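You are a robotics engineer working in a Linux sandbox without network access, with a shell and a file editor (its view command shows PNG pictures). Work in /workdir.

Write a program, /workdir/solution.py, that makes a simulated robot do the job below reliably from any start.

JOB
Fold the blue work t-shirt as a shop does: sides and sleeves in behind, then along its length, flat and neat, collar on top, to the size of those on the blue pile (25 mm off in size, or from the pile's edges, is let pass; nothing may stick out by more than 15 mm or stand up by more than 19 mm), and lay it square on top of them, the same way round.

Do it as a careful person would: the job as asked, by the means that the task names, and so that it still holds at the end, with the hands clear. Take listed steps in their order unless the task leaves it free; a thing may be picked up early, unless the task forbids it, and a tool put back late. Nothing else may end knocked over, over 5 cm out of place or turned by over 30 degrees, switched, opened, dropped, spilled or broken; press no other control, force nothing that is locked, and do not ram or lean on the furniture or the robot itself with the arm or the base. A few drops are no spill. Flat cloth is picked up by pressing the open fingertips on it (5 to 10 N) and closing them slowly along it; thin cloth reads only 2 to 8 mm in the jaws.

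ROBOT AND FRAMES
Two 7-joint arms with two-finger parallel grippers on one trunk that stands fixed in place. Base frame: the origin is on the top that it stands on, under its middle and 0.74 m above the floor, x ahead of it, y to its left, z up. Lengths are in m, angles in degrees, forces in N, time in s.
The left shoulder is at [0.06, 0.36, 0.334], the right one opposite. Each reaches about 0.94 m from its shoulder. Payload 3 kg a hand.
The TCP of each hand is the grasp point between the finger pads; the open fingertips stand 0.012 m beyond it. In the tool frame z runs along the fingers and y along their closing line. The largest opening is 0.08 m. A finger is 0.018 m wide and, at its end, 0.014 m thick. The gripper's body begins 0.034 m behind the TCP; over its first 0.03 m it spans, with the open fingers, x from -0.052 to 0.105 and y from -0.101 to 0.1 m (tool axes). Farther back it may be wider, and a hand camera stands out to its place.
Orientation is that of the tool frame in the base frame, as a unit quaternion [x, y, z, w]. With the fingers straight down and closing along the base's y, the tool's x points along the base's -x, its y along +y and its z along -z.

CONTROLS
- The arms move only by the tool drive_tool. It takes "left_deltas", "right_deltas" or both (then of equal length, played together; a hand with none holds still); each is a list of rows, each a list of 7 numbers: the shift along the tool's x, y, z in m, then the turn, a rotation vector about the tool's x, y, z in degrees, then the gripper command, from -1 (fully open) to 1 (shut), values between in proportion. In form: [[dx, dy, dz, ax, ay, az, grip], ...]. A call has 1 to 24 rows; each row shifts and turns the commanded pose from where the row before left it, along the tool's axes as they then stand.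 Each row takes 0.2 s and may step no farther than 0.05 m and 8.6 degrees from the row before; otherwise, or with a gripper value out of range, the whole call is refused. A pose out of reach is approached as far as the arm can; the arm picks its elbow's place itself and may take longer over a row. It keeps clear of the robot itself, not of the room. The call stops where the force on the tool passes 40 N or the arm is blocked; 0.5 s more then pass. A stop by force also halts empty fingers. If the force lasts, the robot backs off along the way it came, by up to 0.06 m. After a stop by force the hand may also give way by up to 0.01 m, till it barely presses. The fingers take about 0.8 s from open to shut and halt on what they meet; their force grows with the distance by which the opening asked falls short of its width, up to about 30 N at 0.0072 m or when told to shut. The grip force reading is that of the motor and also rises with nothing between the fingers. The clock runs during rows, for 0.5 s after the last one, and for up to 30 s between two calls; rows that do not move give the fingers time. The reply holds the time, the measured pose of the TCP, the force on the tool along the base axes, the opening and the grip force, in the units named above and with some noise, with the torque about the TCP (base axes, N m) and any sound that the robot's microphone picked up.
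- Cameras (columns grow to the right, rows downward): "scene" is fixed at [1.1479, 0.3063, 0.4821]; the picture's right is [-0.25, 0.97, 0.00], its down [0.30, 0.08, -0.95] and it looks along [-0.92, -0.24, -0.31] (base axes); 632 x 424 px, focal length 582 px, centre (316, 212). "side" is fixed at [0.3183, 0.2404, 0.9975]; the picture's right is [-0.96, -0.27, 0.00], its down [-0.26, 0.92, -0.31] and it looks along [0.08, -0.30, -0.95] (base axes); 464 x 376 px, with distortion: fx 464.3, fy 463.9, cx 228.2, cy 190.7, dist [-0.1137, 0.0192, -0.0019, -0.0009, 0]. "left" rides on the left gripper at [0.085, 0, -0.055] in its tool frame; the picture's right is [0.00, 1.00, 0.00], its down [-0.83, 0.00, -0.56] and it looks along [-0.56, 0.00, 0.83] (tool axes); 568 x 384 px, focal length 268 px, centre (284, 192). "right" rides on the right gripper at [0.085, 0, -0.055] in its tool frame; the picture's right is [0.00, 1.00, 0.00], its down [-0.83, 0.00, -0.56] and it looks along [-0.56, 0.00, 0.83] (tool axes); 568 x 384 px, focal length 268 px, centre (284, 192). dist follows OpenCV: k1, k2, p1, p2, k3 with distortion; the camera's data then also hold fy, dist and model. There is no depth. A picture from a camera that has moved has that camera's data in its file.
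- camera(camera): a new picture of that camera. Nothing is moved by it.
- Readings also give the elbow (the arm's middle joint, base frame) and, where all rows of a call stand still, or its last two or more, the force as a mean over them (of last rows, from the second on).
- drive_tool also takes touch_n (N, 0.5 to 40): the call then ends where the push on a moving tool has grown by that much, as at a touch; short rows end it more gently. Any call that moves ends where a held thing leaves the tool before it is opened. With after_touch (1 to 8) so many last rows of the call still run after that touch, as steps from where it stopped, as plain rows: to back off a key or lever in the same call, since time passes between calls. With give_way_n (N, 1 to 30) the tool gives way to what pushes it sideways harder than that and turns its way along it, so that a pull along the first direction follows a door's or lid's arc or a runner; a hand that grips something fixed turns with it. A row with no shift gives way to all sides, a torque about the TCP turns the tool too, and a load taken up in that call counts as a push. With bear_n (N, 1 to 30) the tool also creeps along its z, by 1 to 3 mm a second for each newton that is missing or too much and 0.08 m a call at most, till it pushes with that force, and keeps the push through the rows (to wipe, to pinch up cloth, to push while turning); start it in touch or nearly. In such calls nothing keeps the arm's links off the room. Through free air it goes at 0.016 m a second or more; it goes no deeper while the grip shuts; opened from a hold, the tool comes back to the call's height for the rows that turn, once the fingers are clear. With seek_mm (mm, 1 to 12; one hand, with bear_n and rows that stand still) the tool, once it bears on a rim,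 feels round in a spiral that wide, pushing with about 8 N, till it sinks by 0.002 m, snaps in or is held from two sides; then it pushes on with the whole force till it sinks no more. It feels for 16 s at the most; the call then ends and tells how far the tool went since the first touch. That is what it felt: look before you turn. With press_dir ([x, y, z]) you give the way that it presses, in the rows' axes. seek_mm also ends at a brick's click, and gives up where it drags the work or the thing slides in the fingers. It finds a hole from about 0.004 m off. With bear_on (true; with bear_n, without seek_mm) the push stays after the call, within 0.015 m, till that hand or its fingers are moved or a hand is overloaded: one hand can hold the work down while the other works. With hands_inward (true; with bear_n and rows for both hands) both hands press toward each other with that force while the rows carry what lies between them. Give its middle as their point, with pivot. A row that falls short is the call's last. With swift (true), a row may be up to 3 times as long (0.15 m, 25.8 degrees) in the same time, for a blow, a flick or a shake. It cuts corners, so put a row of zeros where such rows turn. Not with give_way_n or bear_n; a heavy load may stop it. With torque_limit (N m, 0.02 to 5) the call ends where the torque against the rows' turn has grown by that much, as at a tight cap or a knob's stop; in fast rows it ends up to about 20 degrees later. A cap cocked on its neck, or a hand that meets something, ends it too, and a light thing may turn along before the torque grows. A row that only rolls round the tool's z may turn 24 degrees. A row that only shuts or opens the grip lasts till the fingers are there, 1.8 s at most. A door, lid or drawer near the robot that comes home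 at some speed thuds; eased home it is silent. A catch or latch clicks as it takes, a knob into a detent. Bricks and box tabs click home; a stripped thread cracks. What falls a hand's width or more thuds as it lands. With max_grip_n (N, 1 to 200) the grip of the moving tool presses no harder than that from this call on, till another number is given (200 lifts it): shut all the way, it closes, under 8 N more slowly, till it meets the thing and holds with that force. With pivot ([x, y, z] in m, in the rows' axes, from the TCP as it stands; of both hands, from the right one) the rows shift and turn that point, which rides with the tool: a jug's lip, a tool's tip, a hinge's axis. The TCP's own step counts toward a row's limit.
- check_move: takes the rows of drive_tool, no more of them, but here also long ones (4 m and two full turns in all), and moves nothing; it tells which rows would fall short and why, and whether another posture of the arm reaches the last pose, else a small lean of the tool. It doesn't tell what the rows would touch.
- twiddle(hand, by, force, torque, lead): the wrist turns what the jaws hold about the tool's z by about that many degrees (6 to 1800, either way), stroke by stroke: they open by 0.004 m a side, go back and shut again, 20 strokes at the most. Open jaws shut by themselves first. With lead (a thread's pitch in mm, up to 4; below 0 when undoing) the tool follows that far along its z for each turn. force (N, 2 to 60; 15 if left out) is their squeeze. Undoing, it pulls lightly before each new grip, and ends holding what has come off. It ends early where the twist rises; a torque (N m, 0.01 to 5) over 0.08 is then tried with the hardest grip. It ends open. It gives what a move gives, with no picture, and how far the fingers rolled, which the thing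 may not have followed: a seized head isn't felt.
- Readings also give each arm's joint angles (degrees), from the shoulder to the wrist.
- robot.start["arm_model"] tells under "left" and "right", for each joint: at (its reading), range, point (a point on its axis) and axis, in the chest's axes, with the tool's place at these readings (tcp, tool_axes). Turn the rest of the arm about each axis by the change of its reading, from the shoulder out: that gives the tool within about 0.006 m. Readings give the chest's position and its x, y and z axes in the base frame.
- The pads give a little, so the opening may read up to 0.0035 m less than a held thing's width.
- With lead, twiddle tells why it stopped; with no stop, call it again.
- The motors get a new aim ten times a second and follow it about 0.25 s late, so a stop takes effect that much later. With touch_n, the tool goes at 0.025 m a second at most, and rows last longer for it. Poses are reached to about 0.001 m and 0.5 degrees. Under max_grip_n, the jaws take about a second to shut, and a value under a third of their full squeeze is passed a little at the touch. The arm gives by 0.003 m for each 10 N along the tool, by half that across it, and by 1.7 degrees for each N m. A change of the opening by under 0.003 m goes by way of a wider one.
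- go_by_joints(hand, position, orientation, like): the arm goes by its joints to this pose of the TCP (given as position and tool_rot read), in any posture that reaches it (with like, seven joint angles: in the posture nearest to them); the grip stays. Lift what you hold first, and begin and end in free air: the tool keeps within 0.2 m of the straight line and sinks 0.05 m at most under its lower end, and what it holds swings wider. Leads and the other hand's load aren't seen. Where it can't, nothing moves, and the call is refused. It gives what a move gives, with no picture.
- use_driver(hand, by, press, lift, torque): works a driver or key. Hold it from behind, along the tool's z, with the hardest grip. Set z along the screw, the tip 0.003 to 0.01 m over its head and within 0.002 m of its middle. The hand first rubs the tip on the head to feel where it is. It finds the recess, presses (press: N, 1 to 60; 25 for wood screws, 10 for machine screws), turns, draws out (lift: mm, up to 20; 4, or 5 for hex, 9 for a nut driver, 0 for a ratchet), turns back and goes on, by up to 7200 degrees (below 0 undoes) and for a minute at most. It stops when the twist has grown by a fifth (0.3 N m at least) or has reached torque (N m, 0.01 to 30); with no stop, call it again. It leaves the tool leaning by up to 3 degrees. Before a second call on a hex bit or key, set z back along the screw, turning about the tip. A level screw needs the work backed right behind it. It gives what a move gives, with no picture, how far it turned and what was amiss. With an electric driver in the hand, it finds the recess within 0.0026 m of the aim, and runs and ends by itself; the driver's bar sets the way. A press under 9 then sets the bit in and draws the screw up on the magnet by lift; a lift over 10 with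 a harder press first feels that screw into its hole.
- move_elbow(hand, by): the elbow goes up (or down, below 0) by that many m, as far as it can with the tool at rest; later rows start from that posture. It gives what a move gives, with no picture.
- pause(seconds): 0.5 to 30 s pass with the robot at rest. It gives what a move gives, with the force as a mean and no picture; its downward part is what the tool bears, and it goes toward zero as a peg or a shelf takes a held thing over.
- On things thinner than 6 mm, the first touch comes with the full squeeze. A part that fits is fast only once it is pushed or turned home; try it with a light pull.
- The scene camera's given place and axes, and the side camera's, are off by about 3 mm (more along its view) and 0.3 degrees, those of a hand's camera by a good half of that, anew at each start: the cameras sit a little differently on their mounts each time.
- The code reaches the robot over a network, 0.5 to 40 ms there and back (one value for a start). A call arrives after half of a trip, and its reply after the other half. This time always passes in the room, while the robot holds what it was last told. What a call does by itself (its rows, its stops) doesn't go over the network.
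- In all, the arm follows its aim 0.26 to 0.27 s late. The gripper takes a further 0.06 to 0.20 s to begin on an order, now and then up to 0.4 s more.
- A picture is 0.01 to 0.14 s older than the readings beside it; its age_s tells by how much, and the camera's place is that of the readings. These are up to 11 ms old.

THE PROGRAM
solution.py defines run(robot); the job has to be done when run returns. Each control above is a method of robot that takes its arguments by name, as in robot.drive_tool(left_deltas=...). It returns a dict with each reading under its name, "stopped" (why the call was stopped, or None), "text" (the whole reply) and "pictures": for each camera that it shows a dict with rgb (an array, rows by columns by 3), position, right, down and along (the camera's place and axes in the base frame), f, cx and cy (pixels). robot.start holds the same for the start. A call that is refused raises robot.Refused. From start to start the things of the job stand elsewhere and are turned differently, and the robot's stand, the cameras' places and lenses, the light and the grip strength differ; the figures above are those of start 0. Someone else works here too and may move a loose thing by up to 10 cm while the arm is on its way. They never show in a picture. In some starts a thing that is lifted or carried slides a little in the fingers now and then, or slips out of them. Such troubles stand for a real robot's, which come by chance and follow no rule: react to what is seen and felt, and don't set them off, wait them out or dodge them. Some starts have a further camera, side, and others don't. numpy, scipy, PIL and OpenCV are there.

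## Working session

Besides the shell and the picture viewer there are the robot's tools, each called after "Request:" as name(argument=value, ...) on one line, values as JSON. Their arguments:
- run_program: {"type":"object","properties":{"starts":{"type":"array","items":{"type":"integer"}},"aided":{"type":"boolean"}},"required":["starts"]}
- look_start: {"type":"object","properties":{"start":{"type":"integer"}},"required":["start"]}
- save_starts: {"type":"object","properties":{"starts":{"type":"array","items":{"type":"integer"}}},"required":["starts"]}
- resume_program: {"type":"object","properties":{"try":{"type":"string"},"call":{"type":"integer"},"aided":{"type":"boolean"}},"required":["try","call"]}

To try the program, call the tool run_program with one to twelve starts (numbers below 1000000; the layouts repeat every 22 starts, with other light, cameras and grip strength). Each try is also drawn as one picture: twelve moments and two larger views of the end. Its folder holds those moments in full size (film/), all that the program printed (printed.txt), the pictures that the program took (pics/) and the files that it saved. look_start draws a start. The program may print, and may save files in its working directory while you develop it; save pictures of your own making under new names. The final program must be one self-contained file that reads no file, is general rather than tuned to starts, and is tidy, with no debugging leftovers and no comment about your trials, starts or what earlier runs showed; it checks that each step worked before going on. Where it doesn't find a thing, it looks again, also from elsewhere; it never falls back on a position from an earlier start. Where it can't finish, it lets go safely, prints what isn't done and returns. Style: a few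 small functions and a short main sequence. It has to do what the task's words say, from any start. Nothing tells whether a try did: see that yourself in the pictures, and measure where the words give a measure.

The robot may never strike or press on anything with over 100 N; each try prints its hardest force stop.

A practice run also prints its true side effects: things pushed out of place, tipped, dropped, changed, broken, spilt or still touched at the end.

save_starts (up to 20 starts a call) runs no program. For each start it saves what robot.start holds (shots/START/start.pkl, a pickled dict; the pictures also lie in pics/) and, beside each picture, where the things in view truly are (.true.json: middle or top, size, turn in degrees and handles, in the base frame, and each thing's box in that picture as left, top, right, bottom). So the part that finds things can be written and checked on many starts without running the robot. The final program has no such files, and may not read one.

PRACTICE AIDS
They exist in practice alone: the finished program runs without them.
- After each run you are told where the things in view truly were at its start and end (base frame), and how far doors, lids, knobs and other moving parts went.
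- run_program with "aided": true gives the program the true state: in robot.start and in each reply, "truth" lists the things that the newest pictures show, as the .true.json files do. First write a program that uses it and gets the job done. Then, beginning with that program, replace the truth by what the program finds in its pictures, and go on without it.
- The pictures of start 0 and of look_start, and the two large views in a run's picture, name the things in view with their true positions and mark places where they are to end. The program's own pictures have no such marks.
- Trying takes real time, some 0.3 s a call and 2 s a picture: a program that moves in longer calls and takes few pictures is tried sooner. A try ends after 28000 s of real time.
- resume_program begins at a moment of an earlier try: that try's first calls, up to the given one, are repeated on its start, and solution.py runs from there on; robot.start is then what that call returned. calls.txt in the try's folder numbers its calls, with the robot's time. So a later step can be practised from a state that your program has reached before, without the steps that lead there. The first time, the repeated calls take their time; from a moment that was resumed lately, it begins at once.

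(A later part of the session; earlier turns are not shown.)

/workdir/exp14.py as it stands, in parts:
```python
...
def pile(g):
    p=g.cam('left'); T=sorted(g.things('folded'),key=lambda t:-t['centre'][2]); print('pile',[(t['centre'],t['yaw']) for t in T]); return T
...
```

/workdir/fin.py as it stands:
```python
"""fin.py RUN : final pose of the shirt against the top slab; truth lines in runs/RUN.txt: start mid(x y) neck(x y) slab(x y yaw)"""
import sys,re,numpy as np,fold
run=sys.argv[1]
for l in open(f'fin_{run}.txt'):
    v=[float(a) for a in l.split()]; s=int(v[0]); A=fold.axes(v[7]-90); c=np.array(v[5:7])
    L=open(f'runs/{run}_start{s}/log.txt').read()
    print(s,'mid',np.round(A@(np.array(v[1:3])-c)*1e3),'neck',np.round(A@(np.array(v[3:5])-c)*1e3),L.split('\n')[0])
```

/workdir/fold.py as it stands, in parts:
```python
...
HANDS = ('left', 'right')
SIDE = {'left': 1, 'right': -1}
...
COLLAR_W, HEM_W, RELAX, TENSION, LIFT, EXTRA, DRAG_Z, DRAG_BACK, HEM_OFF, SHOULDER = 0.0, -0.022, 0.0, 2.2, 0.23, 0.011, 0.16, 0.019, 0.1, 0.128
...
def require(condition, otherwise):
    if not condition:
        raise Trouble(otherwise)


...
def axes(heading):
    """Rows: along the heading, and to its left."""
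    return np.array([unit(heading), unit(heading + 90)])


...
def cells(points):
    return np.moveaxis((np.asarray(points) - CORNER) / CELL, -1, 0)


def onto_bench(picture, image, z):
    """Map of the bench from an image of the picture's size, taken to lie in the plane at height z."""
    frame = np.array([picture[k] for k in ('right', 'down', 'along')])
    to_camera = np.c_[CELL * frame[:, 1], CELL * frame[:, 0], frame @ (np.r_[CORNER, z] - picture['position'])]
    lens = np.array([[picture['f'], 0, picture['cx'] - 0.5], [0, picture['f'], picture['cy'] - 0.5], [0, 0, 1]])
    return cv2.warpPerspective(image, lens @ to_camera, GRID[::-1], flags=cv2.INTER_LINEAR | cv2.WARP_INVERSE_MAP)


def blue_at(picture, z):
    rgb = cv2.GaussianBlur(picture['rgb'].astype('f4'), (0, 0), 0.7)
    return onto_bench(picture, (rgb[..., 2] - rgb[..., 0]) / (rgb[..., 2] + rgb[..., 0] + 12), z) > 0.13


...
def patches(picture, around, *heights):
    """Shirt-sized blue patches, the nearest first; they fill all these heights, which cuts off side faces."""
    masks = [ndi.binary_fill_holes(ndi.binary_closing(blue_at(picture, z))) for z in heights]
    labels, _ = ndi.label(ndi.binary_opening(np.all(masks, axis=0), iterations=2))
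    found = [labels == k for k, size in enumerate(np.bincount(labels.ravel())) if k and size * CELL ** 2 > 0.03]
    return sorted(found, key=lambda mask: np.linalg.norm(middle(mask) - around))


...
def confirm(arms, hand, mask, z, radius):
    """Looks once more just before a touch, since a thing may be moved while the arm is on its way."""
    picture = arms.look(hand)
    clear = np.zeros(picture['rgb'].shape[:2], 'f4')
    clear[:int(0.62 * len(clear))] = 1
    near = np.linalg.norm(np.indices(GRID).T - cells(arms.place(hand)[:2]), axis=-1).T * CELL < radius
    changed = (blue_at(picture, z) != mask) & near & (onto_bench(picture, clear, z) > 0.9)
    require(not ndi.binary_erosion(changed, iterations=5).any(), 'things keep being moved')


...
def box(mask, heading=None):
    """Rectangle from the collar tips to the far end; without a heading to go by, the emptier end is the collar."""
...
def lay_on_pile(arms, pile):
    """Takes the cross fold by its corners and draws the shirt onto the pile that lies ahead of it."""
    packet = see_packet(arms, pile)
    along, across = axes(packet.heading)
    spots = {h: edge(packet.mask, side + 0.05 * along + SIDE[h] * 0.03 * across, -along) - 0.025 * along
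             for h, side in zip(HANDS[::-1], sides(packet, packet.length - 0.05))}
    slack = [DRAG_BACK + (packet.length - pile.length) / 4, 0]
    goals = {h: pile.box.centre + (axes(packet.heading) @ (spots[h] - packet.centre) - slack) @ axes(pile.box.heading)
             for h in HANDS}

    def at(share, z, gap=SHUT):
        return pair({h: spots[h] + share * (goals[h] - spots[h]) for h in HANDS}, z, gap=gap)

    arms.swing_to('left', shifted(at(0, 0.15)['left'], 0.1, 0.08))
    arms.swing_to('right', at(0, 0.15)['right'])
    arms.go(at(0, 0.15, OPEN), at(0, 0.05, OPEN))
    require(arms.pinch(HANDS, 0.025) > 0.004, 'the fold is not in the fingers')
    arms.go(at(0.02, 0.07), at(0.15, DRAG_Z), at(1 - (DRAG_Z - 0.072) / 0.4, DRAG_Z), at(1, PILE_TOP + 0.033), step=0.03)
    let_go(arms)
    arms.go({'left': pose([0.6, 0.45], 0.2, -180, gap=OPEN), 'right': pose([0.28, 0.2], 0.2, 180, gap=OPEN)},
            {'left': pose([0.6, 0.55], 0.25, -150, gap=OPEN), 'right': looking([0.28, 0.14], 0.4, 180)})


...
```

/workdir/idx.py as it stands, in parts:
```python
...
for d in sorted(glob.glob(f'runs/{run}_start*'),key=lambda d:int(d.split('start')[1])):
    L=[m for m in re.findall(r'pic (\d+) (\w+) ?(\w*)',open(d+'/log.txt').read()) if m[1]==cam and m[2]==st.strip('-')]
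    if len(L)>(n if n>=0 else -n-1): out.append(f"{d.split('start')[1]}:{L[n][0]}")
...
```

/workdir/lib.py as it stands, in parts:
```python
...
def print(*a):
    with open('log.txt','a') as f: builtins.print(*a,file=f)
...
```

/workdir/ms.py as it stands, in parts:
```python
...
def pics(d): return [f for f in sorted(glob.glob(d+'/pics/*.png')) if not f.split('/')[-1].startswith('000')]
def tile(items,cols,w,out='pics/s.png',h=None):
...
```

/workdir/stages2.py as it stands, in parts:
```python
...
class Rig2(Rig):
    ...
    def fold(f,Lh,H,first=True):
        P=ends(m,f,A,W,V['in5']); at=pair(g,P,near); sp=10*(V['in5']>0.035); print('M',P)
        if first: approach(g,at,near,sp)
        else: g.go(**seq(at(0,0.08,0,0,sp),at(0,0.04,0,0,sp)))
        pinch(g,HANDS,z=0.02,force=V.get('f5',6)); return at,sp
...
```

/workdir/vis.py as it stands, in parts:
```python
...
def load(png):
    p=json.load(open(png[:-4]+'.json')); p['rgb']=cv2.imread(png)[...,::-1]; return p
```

View /workdir/pics/a.png

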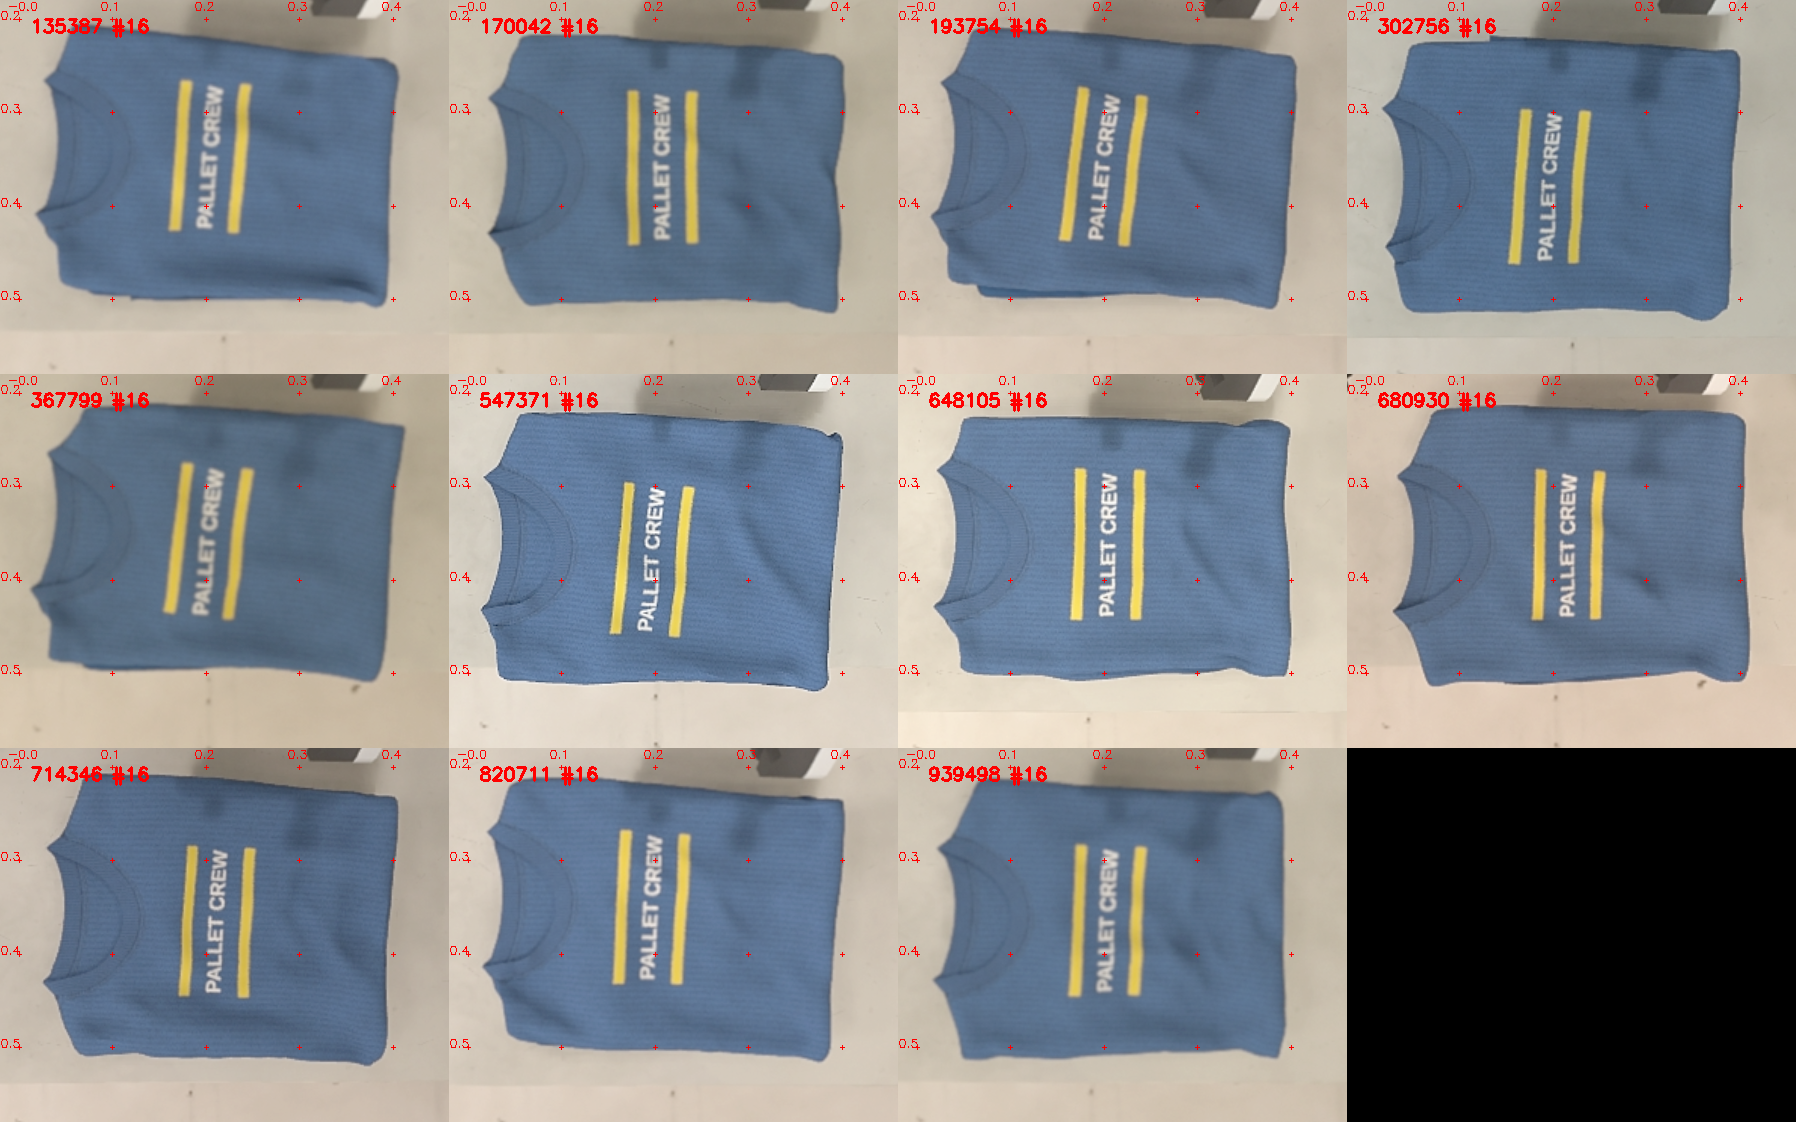

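View /workdir/pics/c.png

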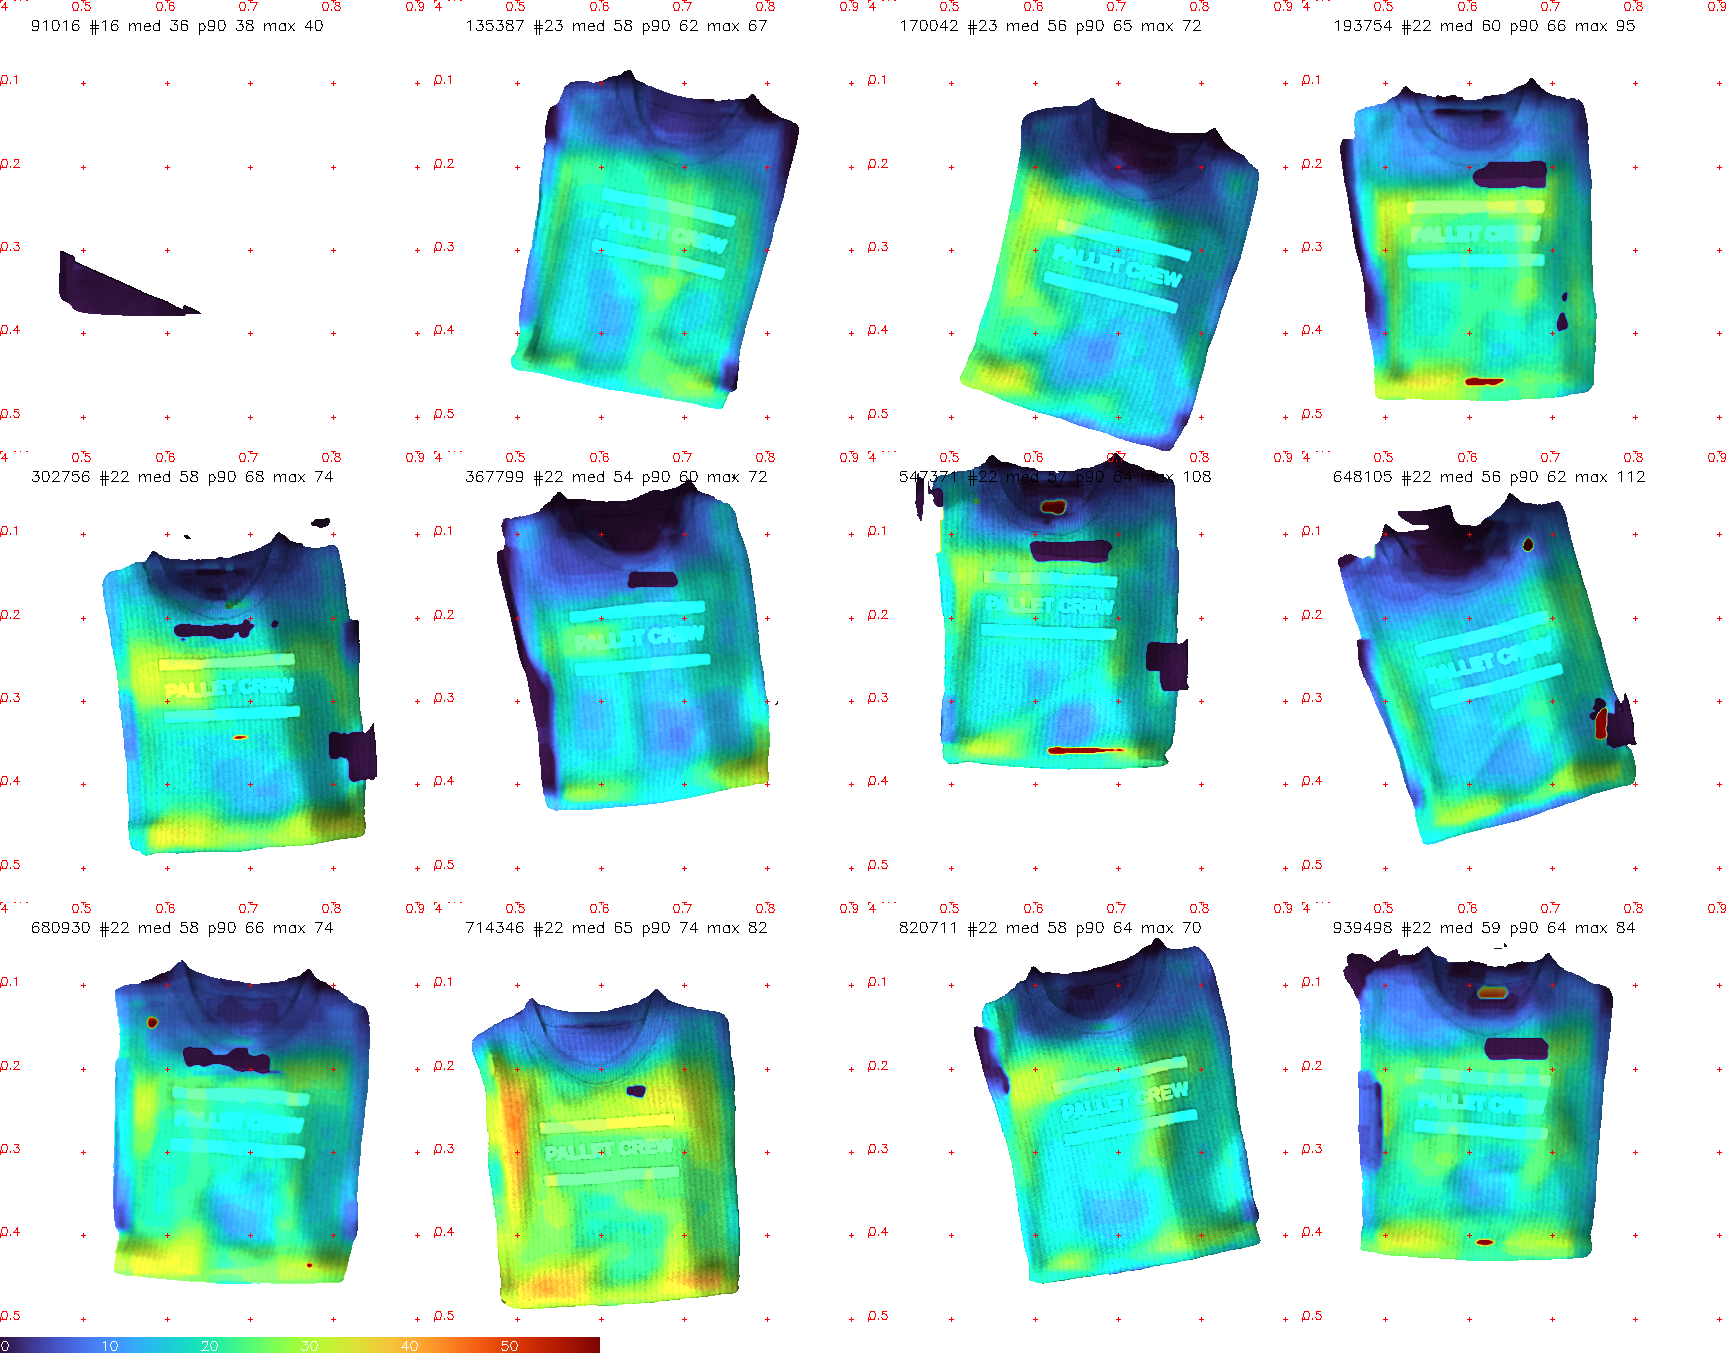

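```bash
cd /workdir && sed -n '/fetch:415/,$p' runs/030_start91016/log.txt | cut -c1-170 | head -14; cat > conf.py <<'E'
import sys,glob,re,cv2,numpy as np,vis,ms,fold
from scipy import ndimage as ndi
ims=[]
for d in sorted(glob.glob('runs/030_start*')+glob.glob('runs/029_start*')):
    L=re.findall(r'pic (\d+) (\w+) ?(\w*)',open(d+'/log.txt').read()); P=ms.pics(d)
    k=[int(m[0]) for m in L if m[2]=='confirm'][2]
    A,B=vis.load(P[k-1]),vis.load(P[k])
    mask=fold.patches(A,[0.26,0.66],0.01,0.029)[0]
    clear = np.zeros(B['rgb'].shape[:2], 'f4'); clear[:int(0.62 * len(clear))] = 1
    hand=np.array([float(a) for a in re.findall(r'push:\d+ J l\[([^\]]*)\]',open(d+'/log.txt').read())[0].split(',')])
    near = np.linalg.norm(np.indices(fold.GRID).T - fold.cells(hand[:2]), axis=-1).T * fold.CELL < 0.3
    b=fold.blue_at(B,0.03); vis_=near & (fold.onto_bench(B, clear, 0.03) > 0.9)
    ch=(b != mask) & vis_
    print(d,np.round(ndi.distance_transform_cdt(ch,metric='taxicab').max()),np.round(ndi.distance_transform_cdt(ch&mask,metric='taxicab').max()),(vis_&mask).sum())
    if '91016' in d or '547371' in d:
        im=np.dstack([mask,b,vis_]).astype('u1')*255; ims+=[('m',im[100:450,450:850]),('raw',B['rgb'][...,::-1])]
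ms.tile(ims,2,700)
E
python conf.py
```

```text
[50 1269s 103.2] fetch:415 J l[0.329,0.613,0.48] F w79.9 q[-32,-16,0,114,-18,111,-34]
  pic 10 left fetch:415 ('top', 0.048)
    box [0.2   0.614] 0.884 0.352 0.277
    GOAL 90 [0.101 0.8  ] 55
[52 1272s 105.9] push:402 J l[0.384,0.444,0.15] F w79.9 q[-13,-15,0,168,-31,28,-75]
  pic 11 left confirm:266 ('top', 0.048) ([0.201, 0.612, 0.029], 91.0) ([0.183, 0.607, 0.009], 88.0)
    TROUBLE require:38 things keep being moved
[54 1274s 107.1] fold_and_stack:630  l[0.386,0.443,0.16] F w79.9 q[-12,-17,0,168,-29,30,-76] r[0.621,-0.498,0.18] F w79.4 q[-26,17,12,121,-5,43,-190]
[55 1276s 111.3] fold_and_stack:630 J r[0.52,-0.44,0.25] F w79.4 q[-10,-7,0,140,0,47,-40]
[56 1277s 112.9] fold_and_stack:630 J l[0.52,0.44,0.25] F w79.9 q[-10,-7,0,140,0,47,-40]
[57 1280s 115.1] fetch:415 J l[0.329,0.613,0.48] F w79.9 q[-29,-16,-2,113,-19,111,-34]
  pic 12 left fetch:415 ('top', 0.048)
    box [0.199 0.613] 0.693 0.351 0.276
    GOAL 90 [0.1 0.8] 55
runs/029_start12 5 5 4181
runs/029_start13 4 4 4205
runs/029_start14 4 4 4252
runs/029_start15 5 5 3939
runs/029_start16 3 3 4038
runs/029_start17 3 3 4947
runs/029_start18 5 5 4641
runs/029_start19 5 5 4091
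runs/029_start20 5 5 4313
runs/029_start21 4 4 4316
runs/029_start5 4 4 4532
runs/029_start9 5 5 4174
runs/030_start135387 5 5 4316
runs/030_start170042 3 3 4092
runs/030_start193754 4 4 4604
runs/030_start302756 3 3 4176
runs/030_start367799 5 5 4384
runs/030_start547371 5 5 3995
runs/030_start648105 5 5 4684
runs/030_start680930 3 3 4258
runs/030_start714346 3 3 4590
runs/030_start820711 4 4 4220
runs/030_start91016 6 6 3921
runs/030_start939498 5 5 4078
```

View /workdir/pics/s.png

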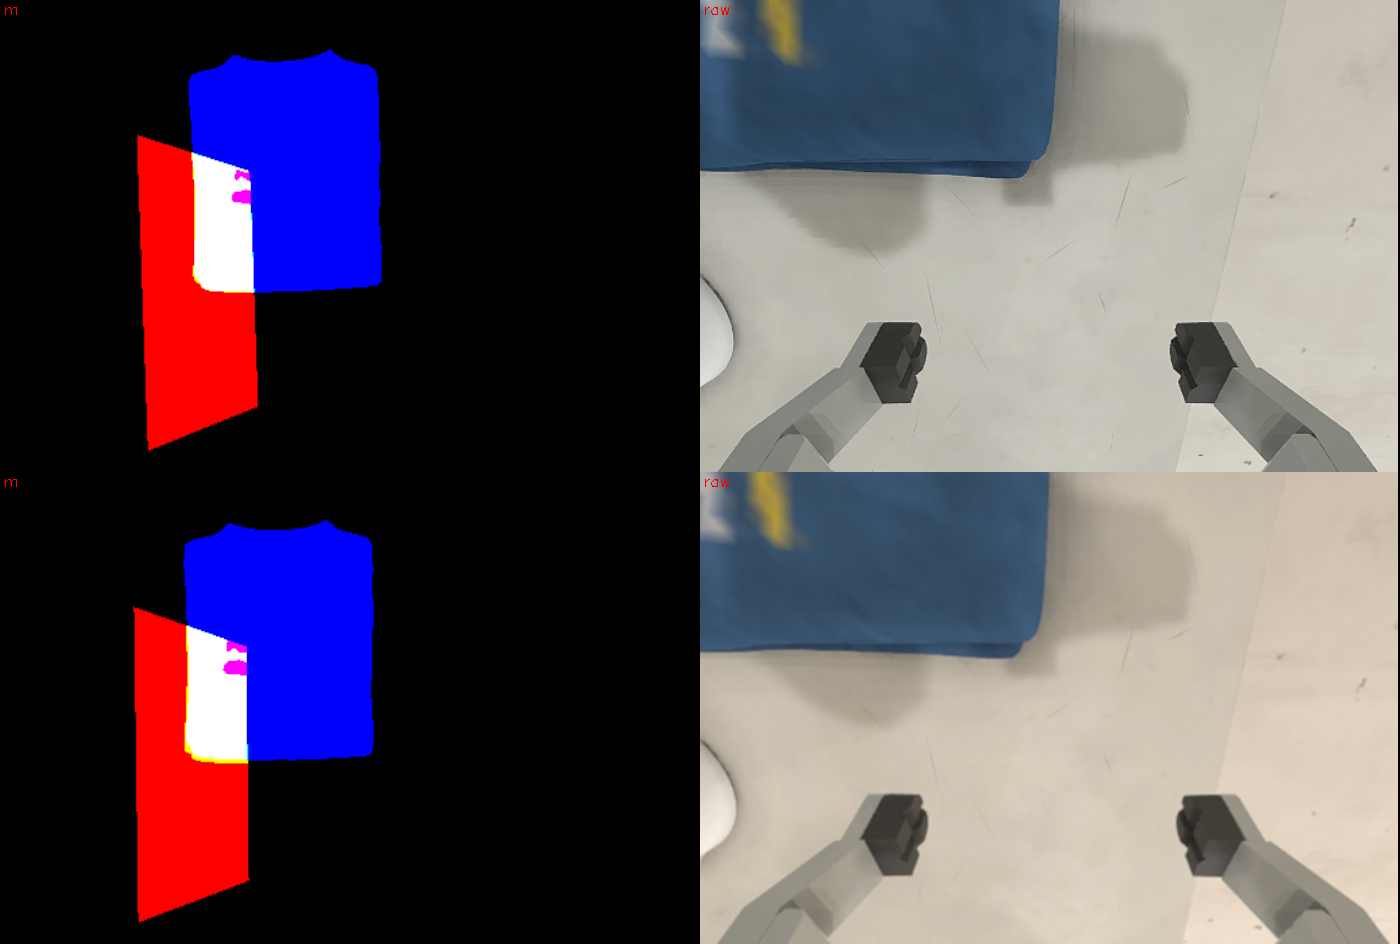

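```bash
cd /workdir && cat > fin_030.txt <<'E'
135387 .306 .655 .118 .706 .285 .653 82
170042 .345 .687 .153 .739 .314 .691 78
193754 .315 .613 .118 .602 .289 .598 98
302756 .315 .692 .124 .663 .288 .688 98
367799 .255 .653 .058 .628 .23 .636 102
547371 .214 .628 .024 .623 .196 .623 94
648105 .278 .63 .088 .58 .254 .625 106
680930 .297 .685 .098 .693 .267 .684 88
714346 .319 .614 .127 .594 .296 .607 97
820711 .272 .704 .079 .674 .252 .691 105
939498 .269 .615 .075 .624 .241 .616 90
E
python fin.py 030; for s in $(cut -d' ' -f1 fin_030.txt); do d=runs/030_start$s; echo == $s; grep -A3 -E "pic [0-9]+ (left fold_length|right check_stack)" $d/log.txt | grep -E "^ +box" | tr '\n' ' '; echo; grep -B3 -A1 -E "pic 15 " $d/log.txt | grep box| tr '\n' ' '; echo; grep -E "lay_on_pile:59[45]" $d/log.txt | tail -n 2 | sed -E 's/ q\[[^]]*\]//g' | cut -c1-150; done
```

```text
135387 mid [21.  5.] neck [-173.   29.] 1 {}
170042 mid [31.  3.] neck [-167.   13.] 3 {}
193754 mid [28. 11.] neck [-169.   28.] 5 {}
302756 mid [27.  0.] neck [-166.   -2.] 1 {}
367799 mid [28. 11.] neck [-170.   28.] 2 {}
547371 mid [18.  4.] neck [-172.   12.] 11 {}
648105 mid [24. -2.] neck [-172.    2.] 18 {}
680930 mid [30.  2.] neck [-169.    3.] 4 {}
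714346 mid [24.  4.] neck [-169.    8.] 10 {}
820711 mid [23.  7.] neck [-172.   28.] 1 {}
939498 mid [28. -1.] neck [-166.    8.] 10 {}
== 135387
    box [ 0.366 -0.164] 89.637 0.673 0.275     box [0.362 0.214] 85.419 0.379 0.284 
    box [0.367 0.218] 89.18 0.353 0.276     box [ 0.368 -0.209] 90.849 0.39 0.279 
[81 1511s 177.2] lay_on_pile:594  l[0.468,-0.041,0.022] F[-2,1,7] w6.9 r[0.264,-0.045,0.022] F[1,0,6] w8.2
[82 1629s 181.8] lay_on_pile:595  l[0.473,0.357,0.067] F[-1,-1,3] w6.9 r[0.267,0.361,0.069] F[2,-1,2] w8.1
== 170042
    box [ 0.372 -0.147] 89.391 0.667 0.276     box [0.365 0.212] 87.854 0.378 0.285 
    box [0.371 0.208] 89.874 0.352 0.274     box [ 0.372 -0.211] 92.721 0.386 0.283 
[81 1460s 175.2] lay_on_pile:594  l[0.473,-0.05,0.024] F[0,1,7] w11.2 r[0.261,-0.052,0.022] F[0,-1,6] w11.7
[82 1600s 179.7] lay_on_pile:595  l[0.479,0.342,0.068] F[-1,-1,3] w10.8 r[0.267,0.351,0.068] F w11.6
== 193754
    box [ 0.378 -0.145] 88.622 0.665 0.27     box [0.362 0.212] 85.076 0.38 0.286 
    box [0.368 0.212] 89.051 0.353 0.275     box [ 0.375 -0.212] 90.779 0.386 0.28 
[81 1432s 173.5] lay_on_pile:594  l[0.477,-0.049,0.022] F[-1,0,7] w8.7 r[0.267,-0.047,0.022] F[1,-1,6] w9.6
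[82 1579s 178.2] lay_on_pile:595  l[0.472,0.349,0.071] F w8.6 r[0.26,0.356,0.069] F w9.5
== 302756
    box [ 0.373 -0.143] 87.33 0.662 0.282     box [0.37  0.208] 88.14 0.38 0.295 
    box [0.371 0.205] 89.632 0.354 0.277     box [ 0.367 -0.208] 88.559 0.377 0.296 
[81 1509s 177.5] lay_on_pile:594  l[0.488,-0.058,0.021] F[-1,-1,7] w8.6 r[0.26,-0.042,0.023] F[-1,0,6] w10.7
[82 1632s 182.0] lay_on_pile:595  l[0.489,0.34,0.07] F w8.4 r[0.26,0.349,0.069] F w10.3
== 367799
    box [ 0.371 -0.163] 87.647 0.665 0.27     box [0.359 0.212] 85.263 0.378 0.286 
    box [0.367 0.211] 89.632 0.35 0.273     box [ 0.37  -0.209] 88.905 0.385 0.28 
[82 1572s 179.4] lay_on_pile:594  l[0.481,-0.05,0.022] F[1,0,7] w8.4 r[0.269,-0.042,0.022] F[0,-1,7] w10.8
[83 1699s 184.1] lay_on_pile:595  l[0.476,0.347,0.07] F w8.6 r[0.256,0.357,0.069] F w10.4
== 547371
    box [ 0.378 -0.152] 88.921 0.655 0.276     box [0.371 0.205] 86.414 0.38 0.293 
    box [0.372 0.211] 90.26 0.354 0.277     box [ 0.372 -0.211] 89.462 0.386 0.289 
[81 1616s 183.7] lay_on_pile:594  l[0.485,-0.05,0.022] F[0,1,7] w8.2 r[0.264,-0.041,0.022] F[2,0,7] w8.7
[82 1750s 188.3] lay_on_pile:595  l[0.484,0.35,0.072] F w7.5 r[0.261,0.353,0.07] F w8.5
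== 648105
    box [ 0.377 -0.144] 90.521 0.659 0.269     box [0.366 0.212] 89.387 0.38 0.279 
    box [0.361 0.214] 89.327 0.352 0.276     box [ 0.372 -0.207] 91.211 0.382 0.274 
[82 1572s 178.1] lay_on_pile:594  l[0.474,-0.048,0.023] F[-1,-2,6] w10.5 r[0.269,-0.05,0.021] F[1,-2,6] w9.8
[83 1696s 182.7] lay_on_pile:595  l[0.468,0.35,0.068] F[-2,-1,2] w10.1 r[0.259,0.352,0.07] F w9.9
== 680930
    box [ 0.371 -0.169] 87.183 0.672 0.289     box [0.363 0.222] 90.196 0.378 0.294 
    box [0.364 0.217] 90.135 0.354 0.277     box [ 0.365 -0.207] 88.156 0.388 0.298 
[85 1768s 181.7] lay_on_pile:594  l[0.481,-0.052,0.022] F[0,-1,6] w9.7 r[0.254,-0.037,0.021] F[0,0,5] w8.4
[86 1905s 186.2] lay_on_pile:595  l[0.474,0.358,0.069] F w9.6 r[0.246,0.359,0.072] F w8.0
== 714346
    box [ 0.373 -0.16 ] 88.307 0.68 0.295     box [0.364 0.216] 86.611 0.372 0.3 
    box [0.372 0.22 ] 89.025 0.357 0.279     box [ 0.37  -0.206] 88.501 0.387 0.31 
[82 1465s 171.5] lay_on_pile:594  l[0.496,-0.052,0.02] F[-1,0,7] w9.3 r[0.256,-0.038,0.022] F[1,-1,5] w8.5
[83 1591s 176.0] lay_on_pile:595  l[0.494,0.355,0.068] F w9.5 r[0.256,0.364,0.07] F w8.4
== 820711
    box [ 0.371 -0.157] 89.734 0.675 0.277     box [0.362 0.208] 86.552 0.379 0.287 
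    box [0.365 0.213] 89.576 0.354 0.277     box [ 0.37 -0.21] 90.25 0.389 0.289 
[81 1553s 178.0] lay_on_pile:594  l[0.484,-0.046,0.022] F[-2,1,6] w6.7 r[0.264,-0.043,0.023] F[1,-1,6] w10.4
[82 1686s 182.6] lay_on_pile:595  l[0.481,0.351,0.068] F w6.9 r[0.259,0.358,0.068] F w10.3
== 939498
    box [ 0.367 -0.148] 87.911 0.666 0.279     box [0.365 0.209] 88.939 0.373 0.296 
    box [0.366 0.206] 90.501 0.351 0.274     box [ 0.365 -0.211] 89.627 0.381 0.29 
[82 1548s 178.6] lay_on_pile:594  l[0.474,-0.052,0.022] F[0,-1,6] w9.6 r[0.258,-0.049,0.022] F[0,0,7] w8.0
[83 1681s 183.2] lay_on_pile:595  l[0.476,0.348,0.069] F w9.5 r[0.257,0.344,0.068] F[0,0,2] w8.4
```

View /workdir/pics/b.png

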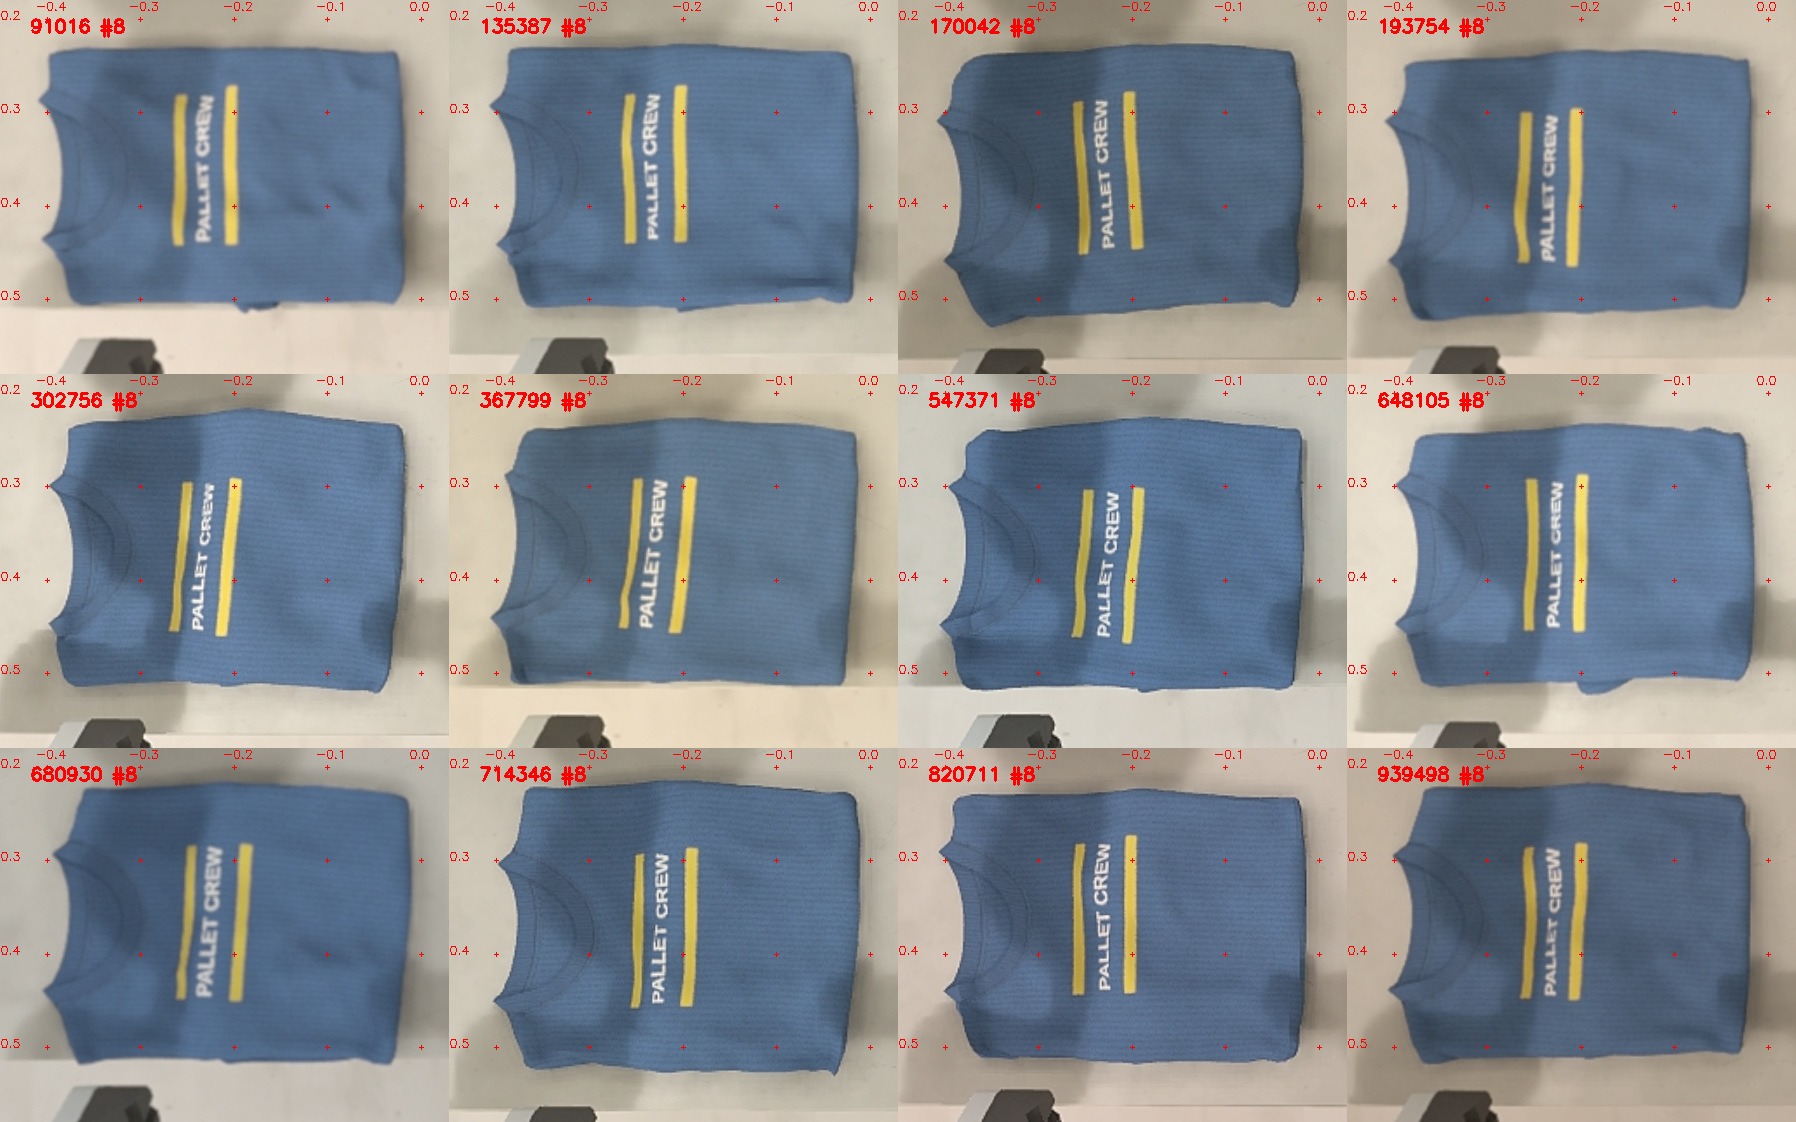

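View /workdir/pics/d.png

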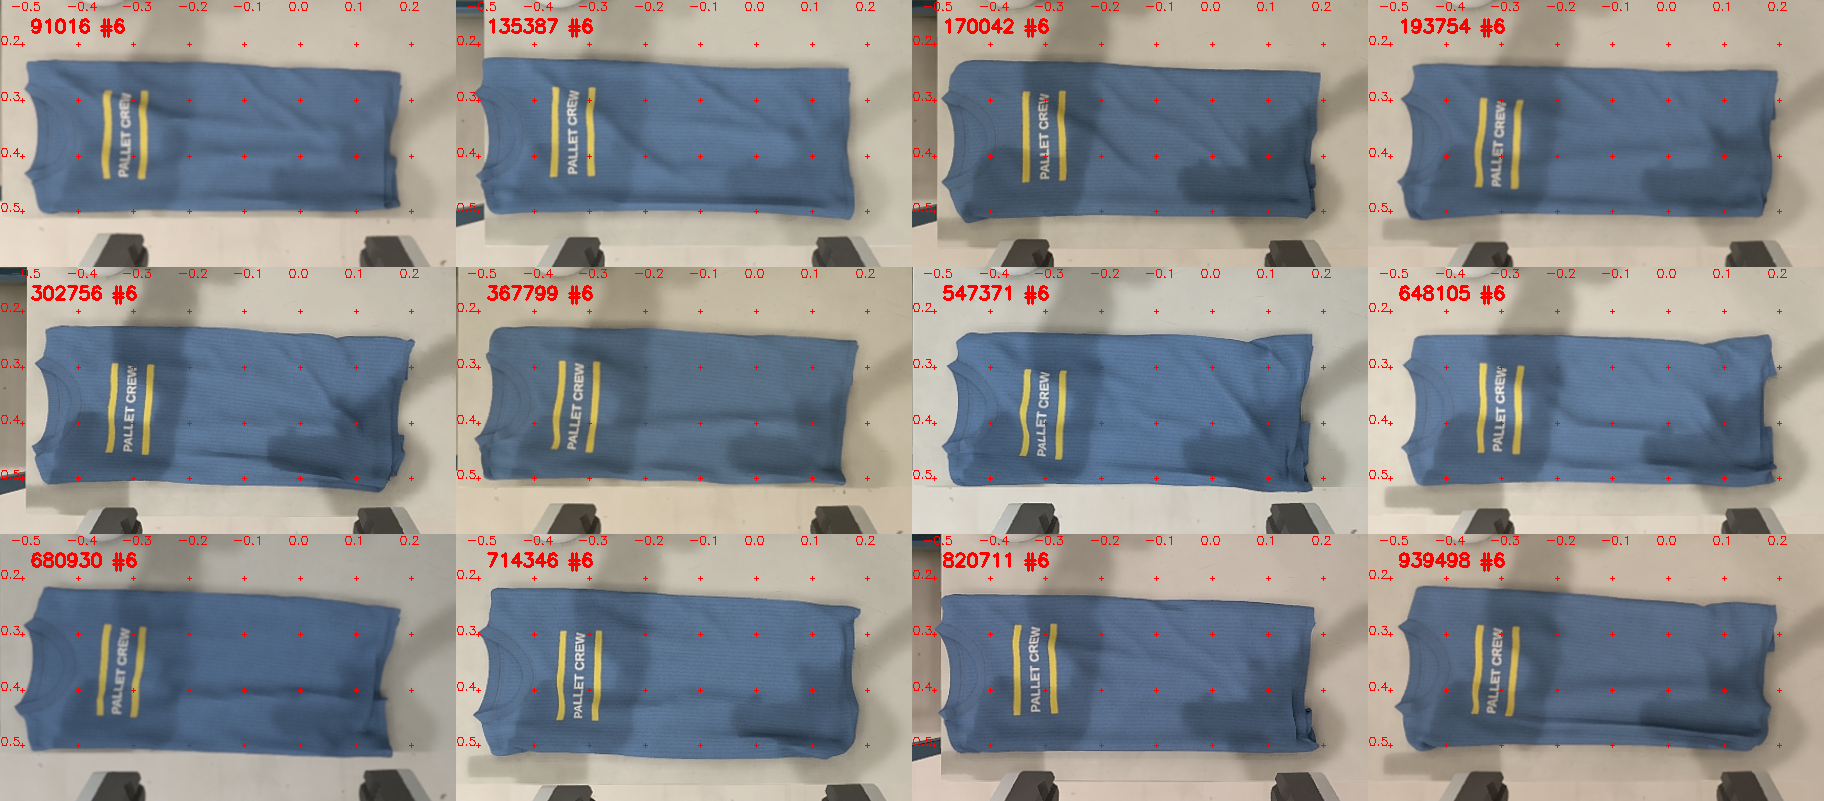

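```bash
cd /workdir && for d in runs/030_start*; do grep -E "pic (1[6-9]|2[0-9])" $d/log.txt | grep -oE "top', [0-9.]+" | cut -d' ' -f2 | tr '\n' ' '; echo; done; cp fold.py fold_030.py; python - <<'E'
s=open('fold.py').read()
def rep(a,b):
    global s
    assert s.count(a)==1,(a,s.count(a)); s=s.replace(a,b)
rep("""    changed = (blue_at(picture, z) != mask) & near & (onto_bench(picture, clear, z) > 0.9)
    require(not ndi.binary_erosion(changed, iterations=5).any(), 'things keep being moved')""",
"""    watched = near & (onto_bench(picture, clear, z) > 0.9) & ~ndi.binary_erosion(mask, iterations=14)
    changed = watched & (blue_at(picture, z) != mask)
    require(not ndi.binary_erosion(changed, iterations=5).any(), 'things do not lie where they were seen')""")
rep("""    slack = [DRAG_BACK + (packet.length - pile.length) / 4, 0]
    goals = {h: pile.box.centre + (axes(packet.heading) @ (spots[h] - packet.centre) - slack) @ axes(pile.box.heading)
             for h in HANDS}
""","""    goals = {}
    for hand in HANDS:
        gathered = DRAG_BACK - 0.0045 * SIDE[hand] + (packet.length - pile.length) / 4
        within = axes(packet.heading) @ (spots[hand] - packet.centre) - [gathered, 0]
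        goals[hand] = pile.box.centre + within @ axes(pile.box.heading)
""")
open('fold.py','w').write(s)
E
cat > conf.py <<'E'
import sys,glob,re,cv2,numpy as np,vis,ms,fold
from scipy import ndimage as ndi
def depth(B,mask,z,radius,hand,shift=(0,0)):
    mask=np.roll(mask,shift,(0,1))
    clear = np.zeros(B['rgb'].shape[:2], 'f4'); clear[:int(0.62 * len(clear))] = 1
    near = np.linalg.norm(np.indices(fold.GRID).T - fold.cells(hand[:2]), axis=-1).T * fold.CELL < radius
    w=near & (fold.onto_bench(B, clear, z) > 0.9) & ~ndi.binary_erosion(mask,iterations=14)
    return int(ndi.distance_transform_cdt(w&(fold.blue_at(B,z)!=mask),metric='taxicab').max())
S=[(0,0),(15,0),(-15,0),(0,15),(0,-15)]
for d in sorted(glob.glob('runs/030_start*')+glob.glob('runs/029_start*')):
    T=open(d+'/log.txt').read(); L=re.findall(r'pic (\d+) (\w+) ?(\w*)',T); P=ms.pics(d)
    K=[int(m[0]) for m in L if m[2]=='confirm']; k=K[2]; f=lambda t:np.array([float(a) for a in t.split(',')])
    mask=fold.patches(vis.load(P[k-1]),[0.26,0.66],0.01,0.029)[0]
    out=[[depth(vis.load(P[k]),mask,0.03,0.3,f(re.findall(r'push:\d+ J l\[([^\]]*)\]',T)[0]),s) for s in S]]
    mask=fold.patches(vis.load(P[K[0]-1]),[0.33,0.05],0.004)[0]; H=re.findall(r'spread:\d+  l\[([^\]]*)\].* r\[([^\]]*)\]',T)[0]
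    out+=[[depth(vis.load(P[K[i]]),mask,0.004,0.06,f(H[i]),s) for s in S] for i in (0,1)]
    print(d,out)
E
python conf.py
```

```text
0.074 0.074 0.074 0.074 0.074 0.074 0.074 0.074 0.074 
0.082 0.082 0.082 0.079 0.078 0.077 0.076 0.076 0.076 
0.078 0.078 0.078 0.076 0.076 0.076 0.076 0.076 
0.081 0.081 0.081 0.079 0.079 0.079 0.079 0.079 
0.083 0.083 0.083 0.081 0.081 0.08 0.08 0.08 
0.077 0.077 0.077 0.076 0.075 0.074 0.074 0.074 
0.079 0.079 0.079 0.079 0.078 0.077 0.077 0.077 
0.082 0.082 0.082 0.081 0.08 0.078 0.078 0.078 
0.078 0.078 0.078 0.078 0.078 0.078 0.078 0.078 
0.077 0.077 0.077 0.074 0.073 0.072 0.072 0.072 
0.048 0.048 
0.078 0.078 0.078 0.078 0.077 0.076 0.076 0.076 
runs/029_start12 [[2, 7, 9, 10, 7], [1, 5, 4, 7, 8], [2, 9, 7, 2, 4]]
runs/029_start13 [[2, 7, 9, 9, 7], [2, 7, 4, 7, 9], [2, 9, 7, 1, 4]]
runs/029_start14 [[2, 7, 8, 9, 7], [2, 7, 5, 7, 9], [1, 9, 7, 2, 3]]
runs/029_start15 [[2, 8, 8, 9, 8], [2, 7, 5, 7, 9], [1, 8, 7, 2, 2]]
runs/029_start16 [[1, 7, 9, 9, 8], [2, 9, 7, 6, 9], [1, 9, 7, 3, 1]]
runs/029_start17 [[2, 8, 9, 8, 8], [2, 8, 5, 7, 9], [1, 8, 7, 1, 2]]
runs/029_start18 [[3, 7, 8, 10, 7], [1, 8, 8, 7, 7], [1, 8, 7, 2, 3]]
runs/029_start19 [[2, 8, 7, 10, 8], [2, 6, 8, 8, 7], [1, 8, 7, 3, 1]]
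runs/029_start20 [[2, 7, 8, 9, 7], [1, 5, 4, 7, 8], [1, 9, 7, 2, 3]]
runs/029_start21 [[1, 7, 9, 9, 8], [2, 10, 6, 6, 9], [1, 8, 7, 2, 1]]
runs/029_start5 [[2, 8, 8, 9, 7], [1, 8, 7, 7, 8], [1, 8, 7, 2, 1]]
runs/029_start9 [[2, 7, 9, 9, 7], [1, 8, 6, 7, 9], [2, 9, 7, 2, 3]]
runs/030_start135387 [[2, 7, 9, 9, 7], [2, 10, 6, 6, 9], [1, 8, 7, 2, 2]]
runs/030_start170042 [[2, 8, 8, 9, 9], [2, 6, 3, 6, 10], [2, 9, 7, 2, 4]]
runs/030_start193754 [[2, 7, 9, 9, 7], [1, 6, 5, 7, 8], [1, 9, 7, 1, 3]]
runs/030_start302756 [[2, 8, 8, 9, 8], [1, 6, 5, 7, 8], [1, 9, 7, 2, 3]]
runs/030_start367799 [[2, 8, 8, 9, 7], [2, 8, 4, 6, 10], [1, 9, 7, 2, 3]]
runs/030_start547371 [[2, 8, 8, 9, 7], [1, 6, 6, 7, 8], [1, 8, 7, 2, 2]]
runs/030_start648105 [[2, 7, 8, 10, 7], [2, 5, 6, 7, 8], [1, 8, 7, 2, 2]]
runs/030_start680930 [[1, 7, 9, 8, 8], [2, 9, 5, 6, 10], [1, 9, 7, 1, 2]]
runs/030_start714346 [[1, 8, 8, 9, 8], [1, 8, 7, 7, 8], [1, 8, 7, 1, 2]]
runs/030_start820711 [[2, 7, 9, 9, 7], [1, 4, 4, 7, 8], [1, 8, 7, 4, 4]]
runs/030_start91016 [[3, 6, 9, 10, 7], [1, 7, 6, 7, 8], [1, 8, 7, 2, 2]]
runs/030_start939498 [[1, 8, 8, 9, 7], [3, 7, 3, 6, 10], [2, 9, 7, 2, 4]]
```

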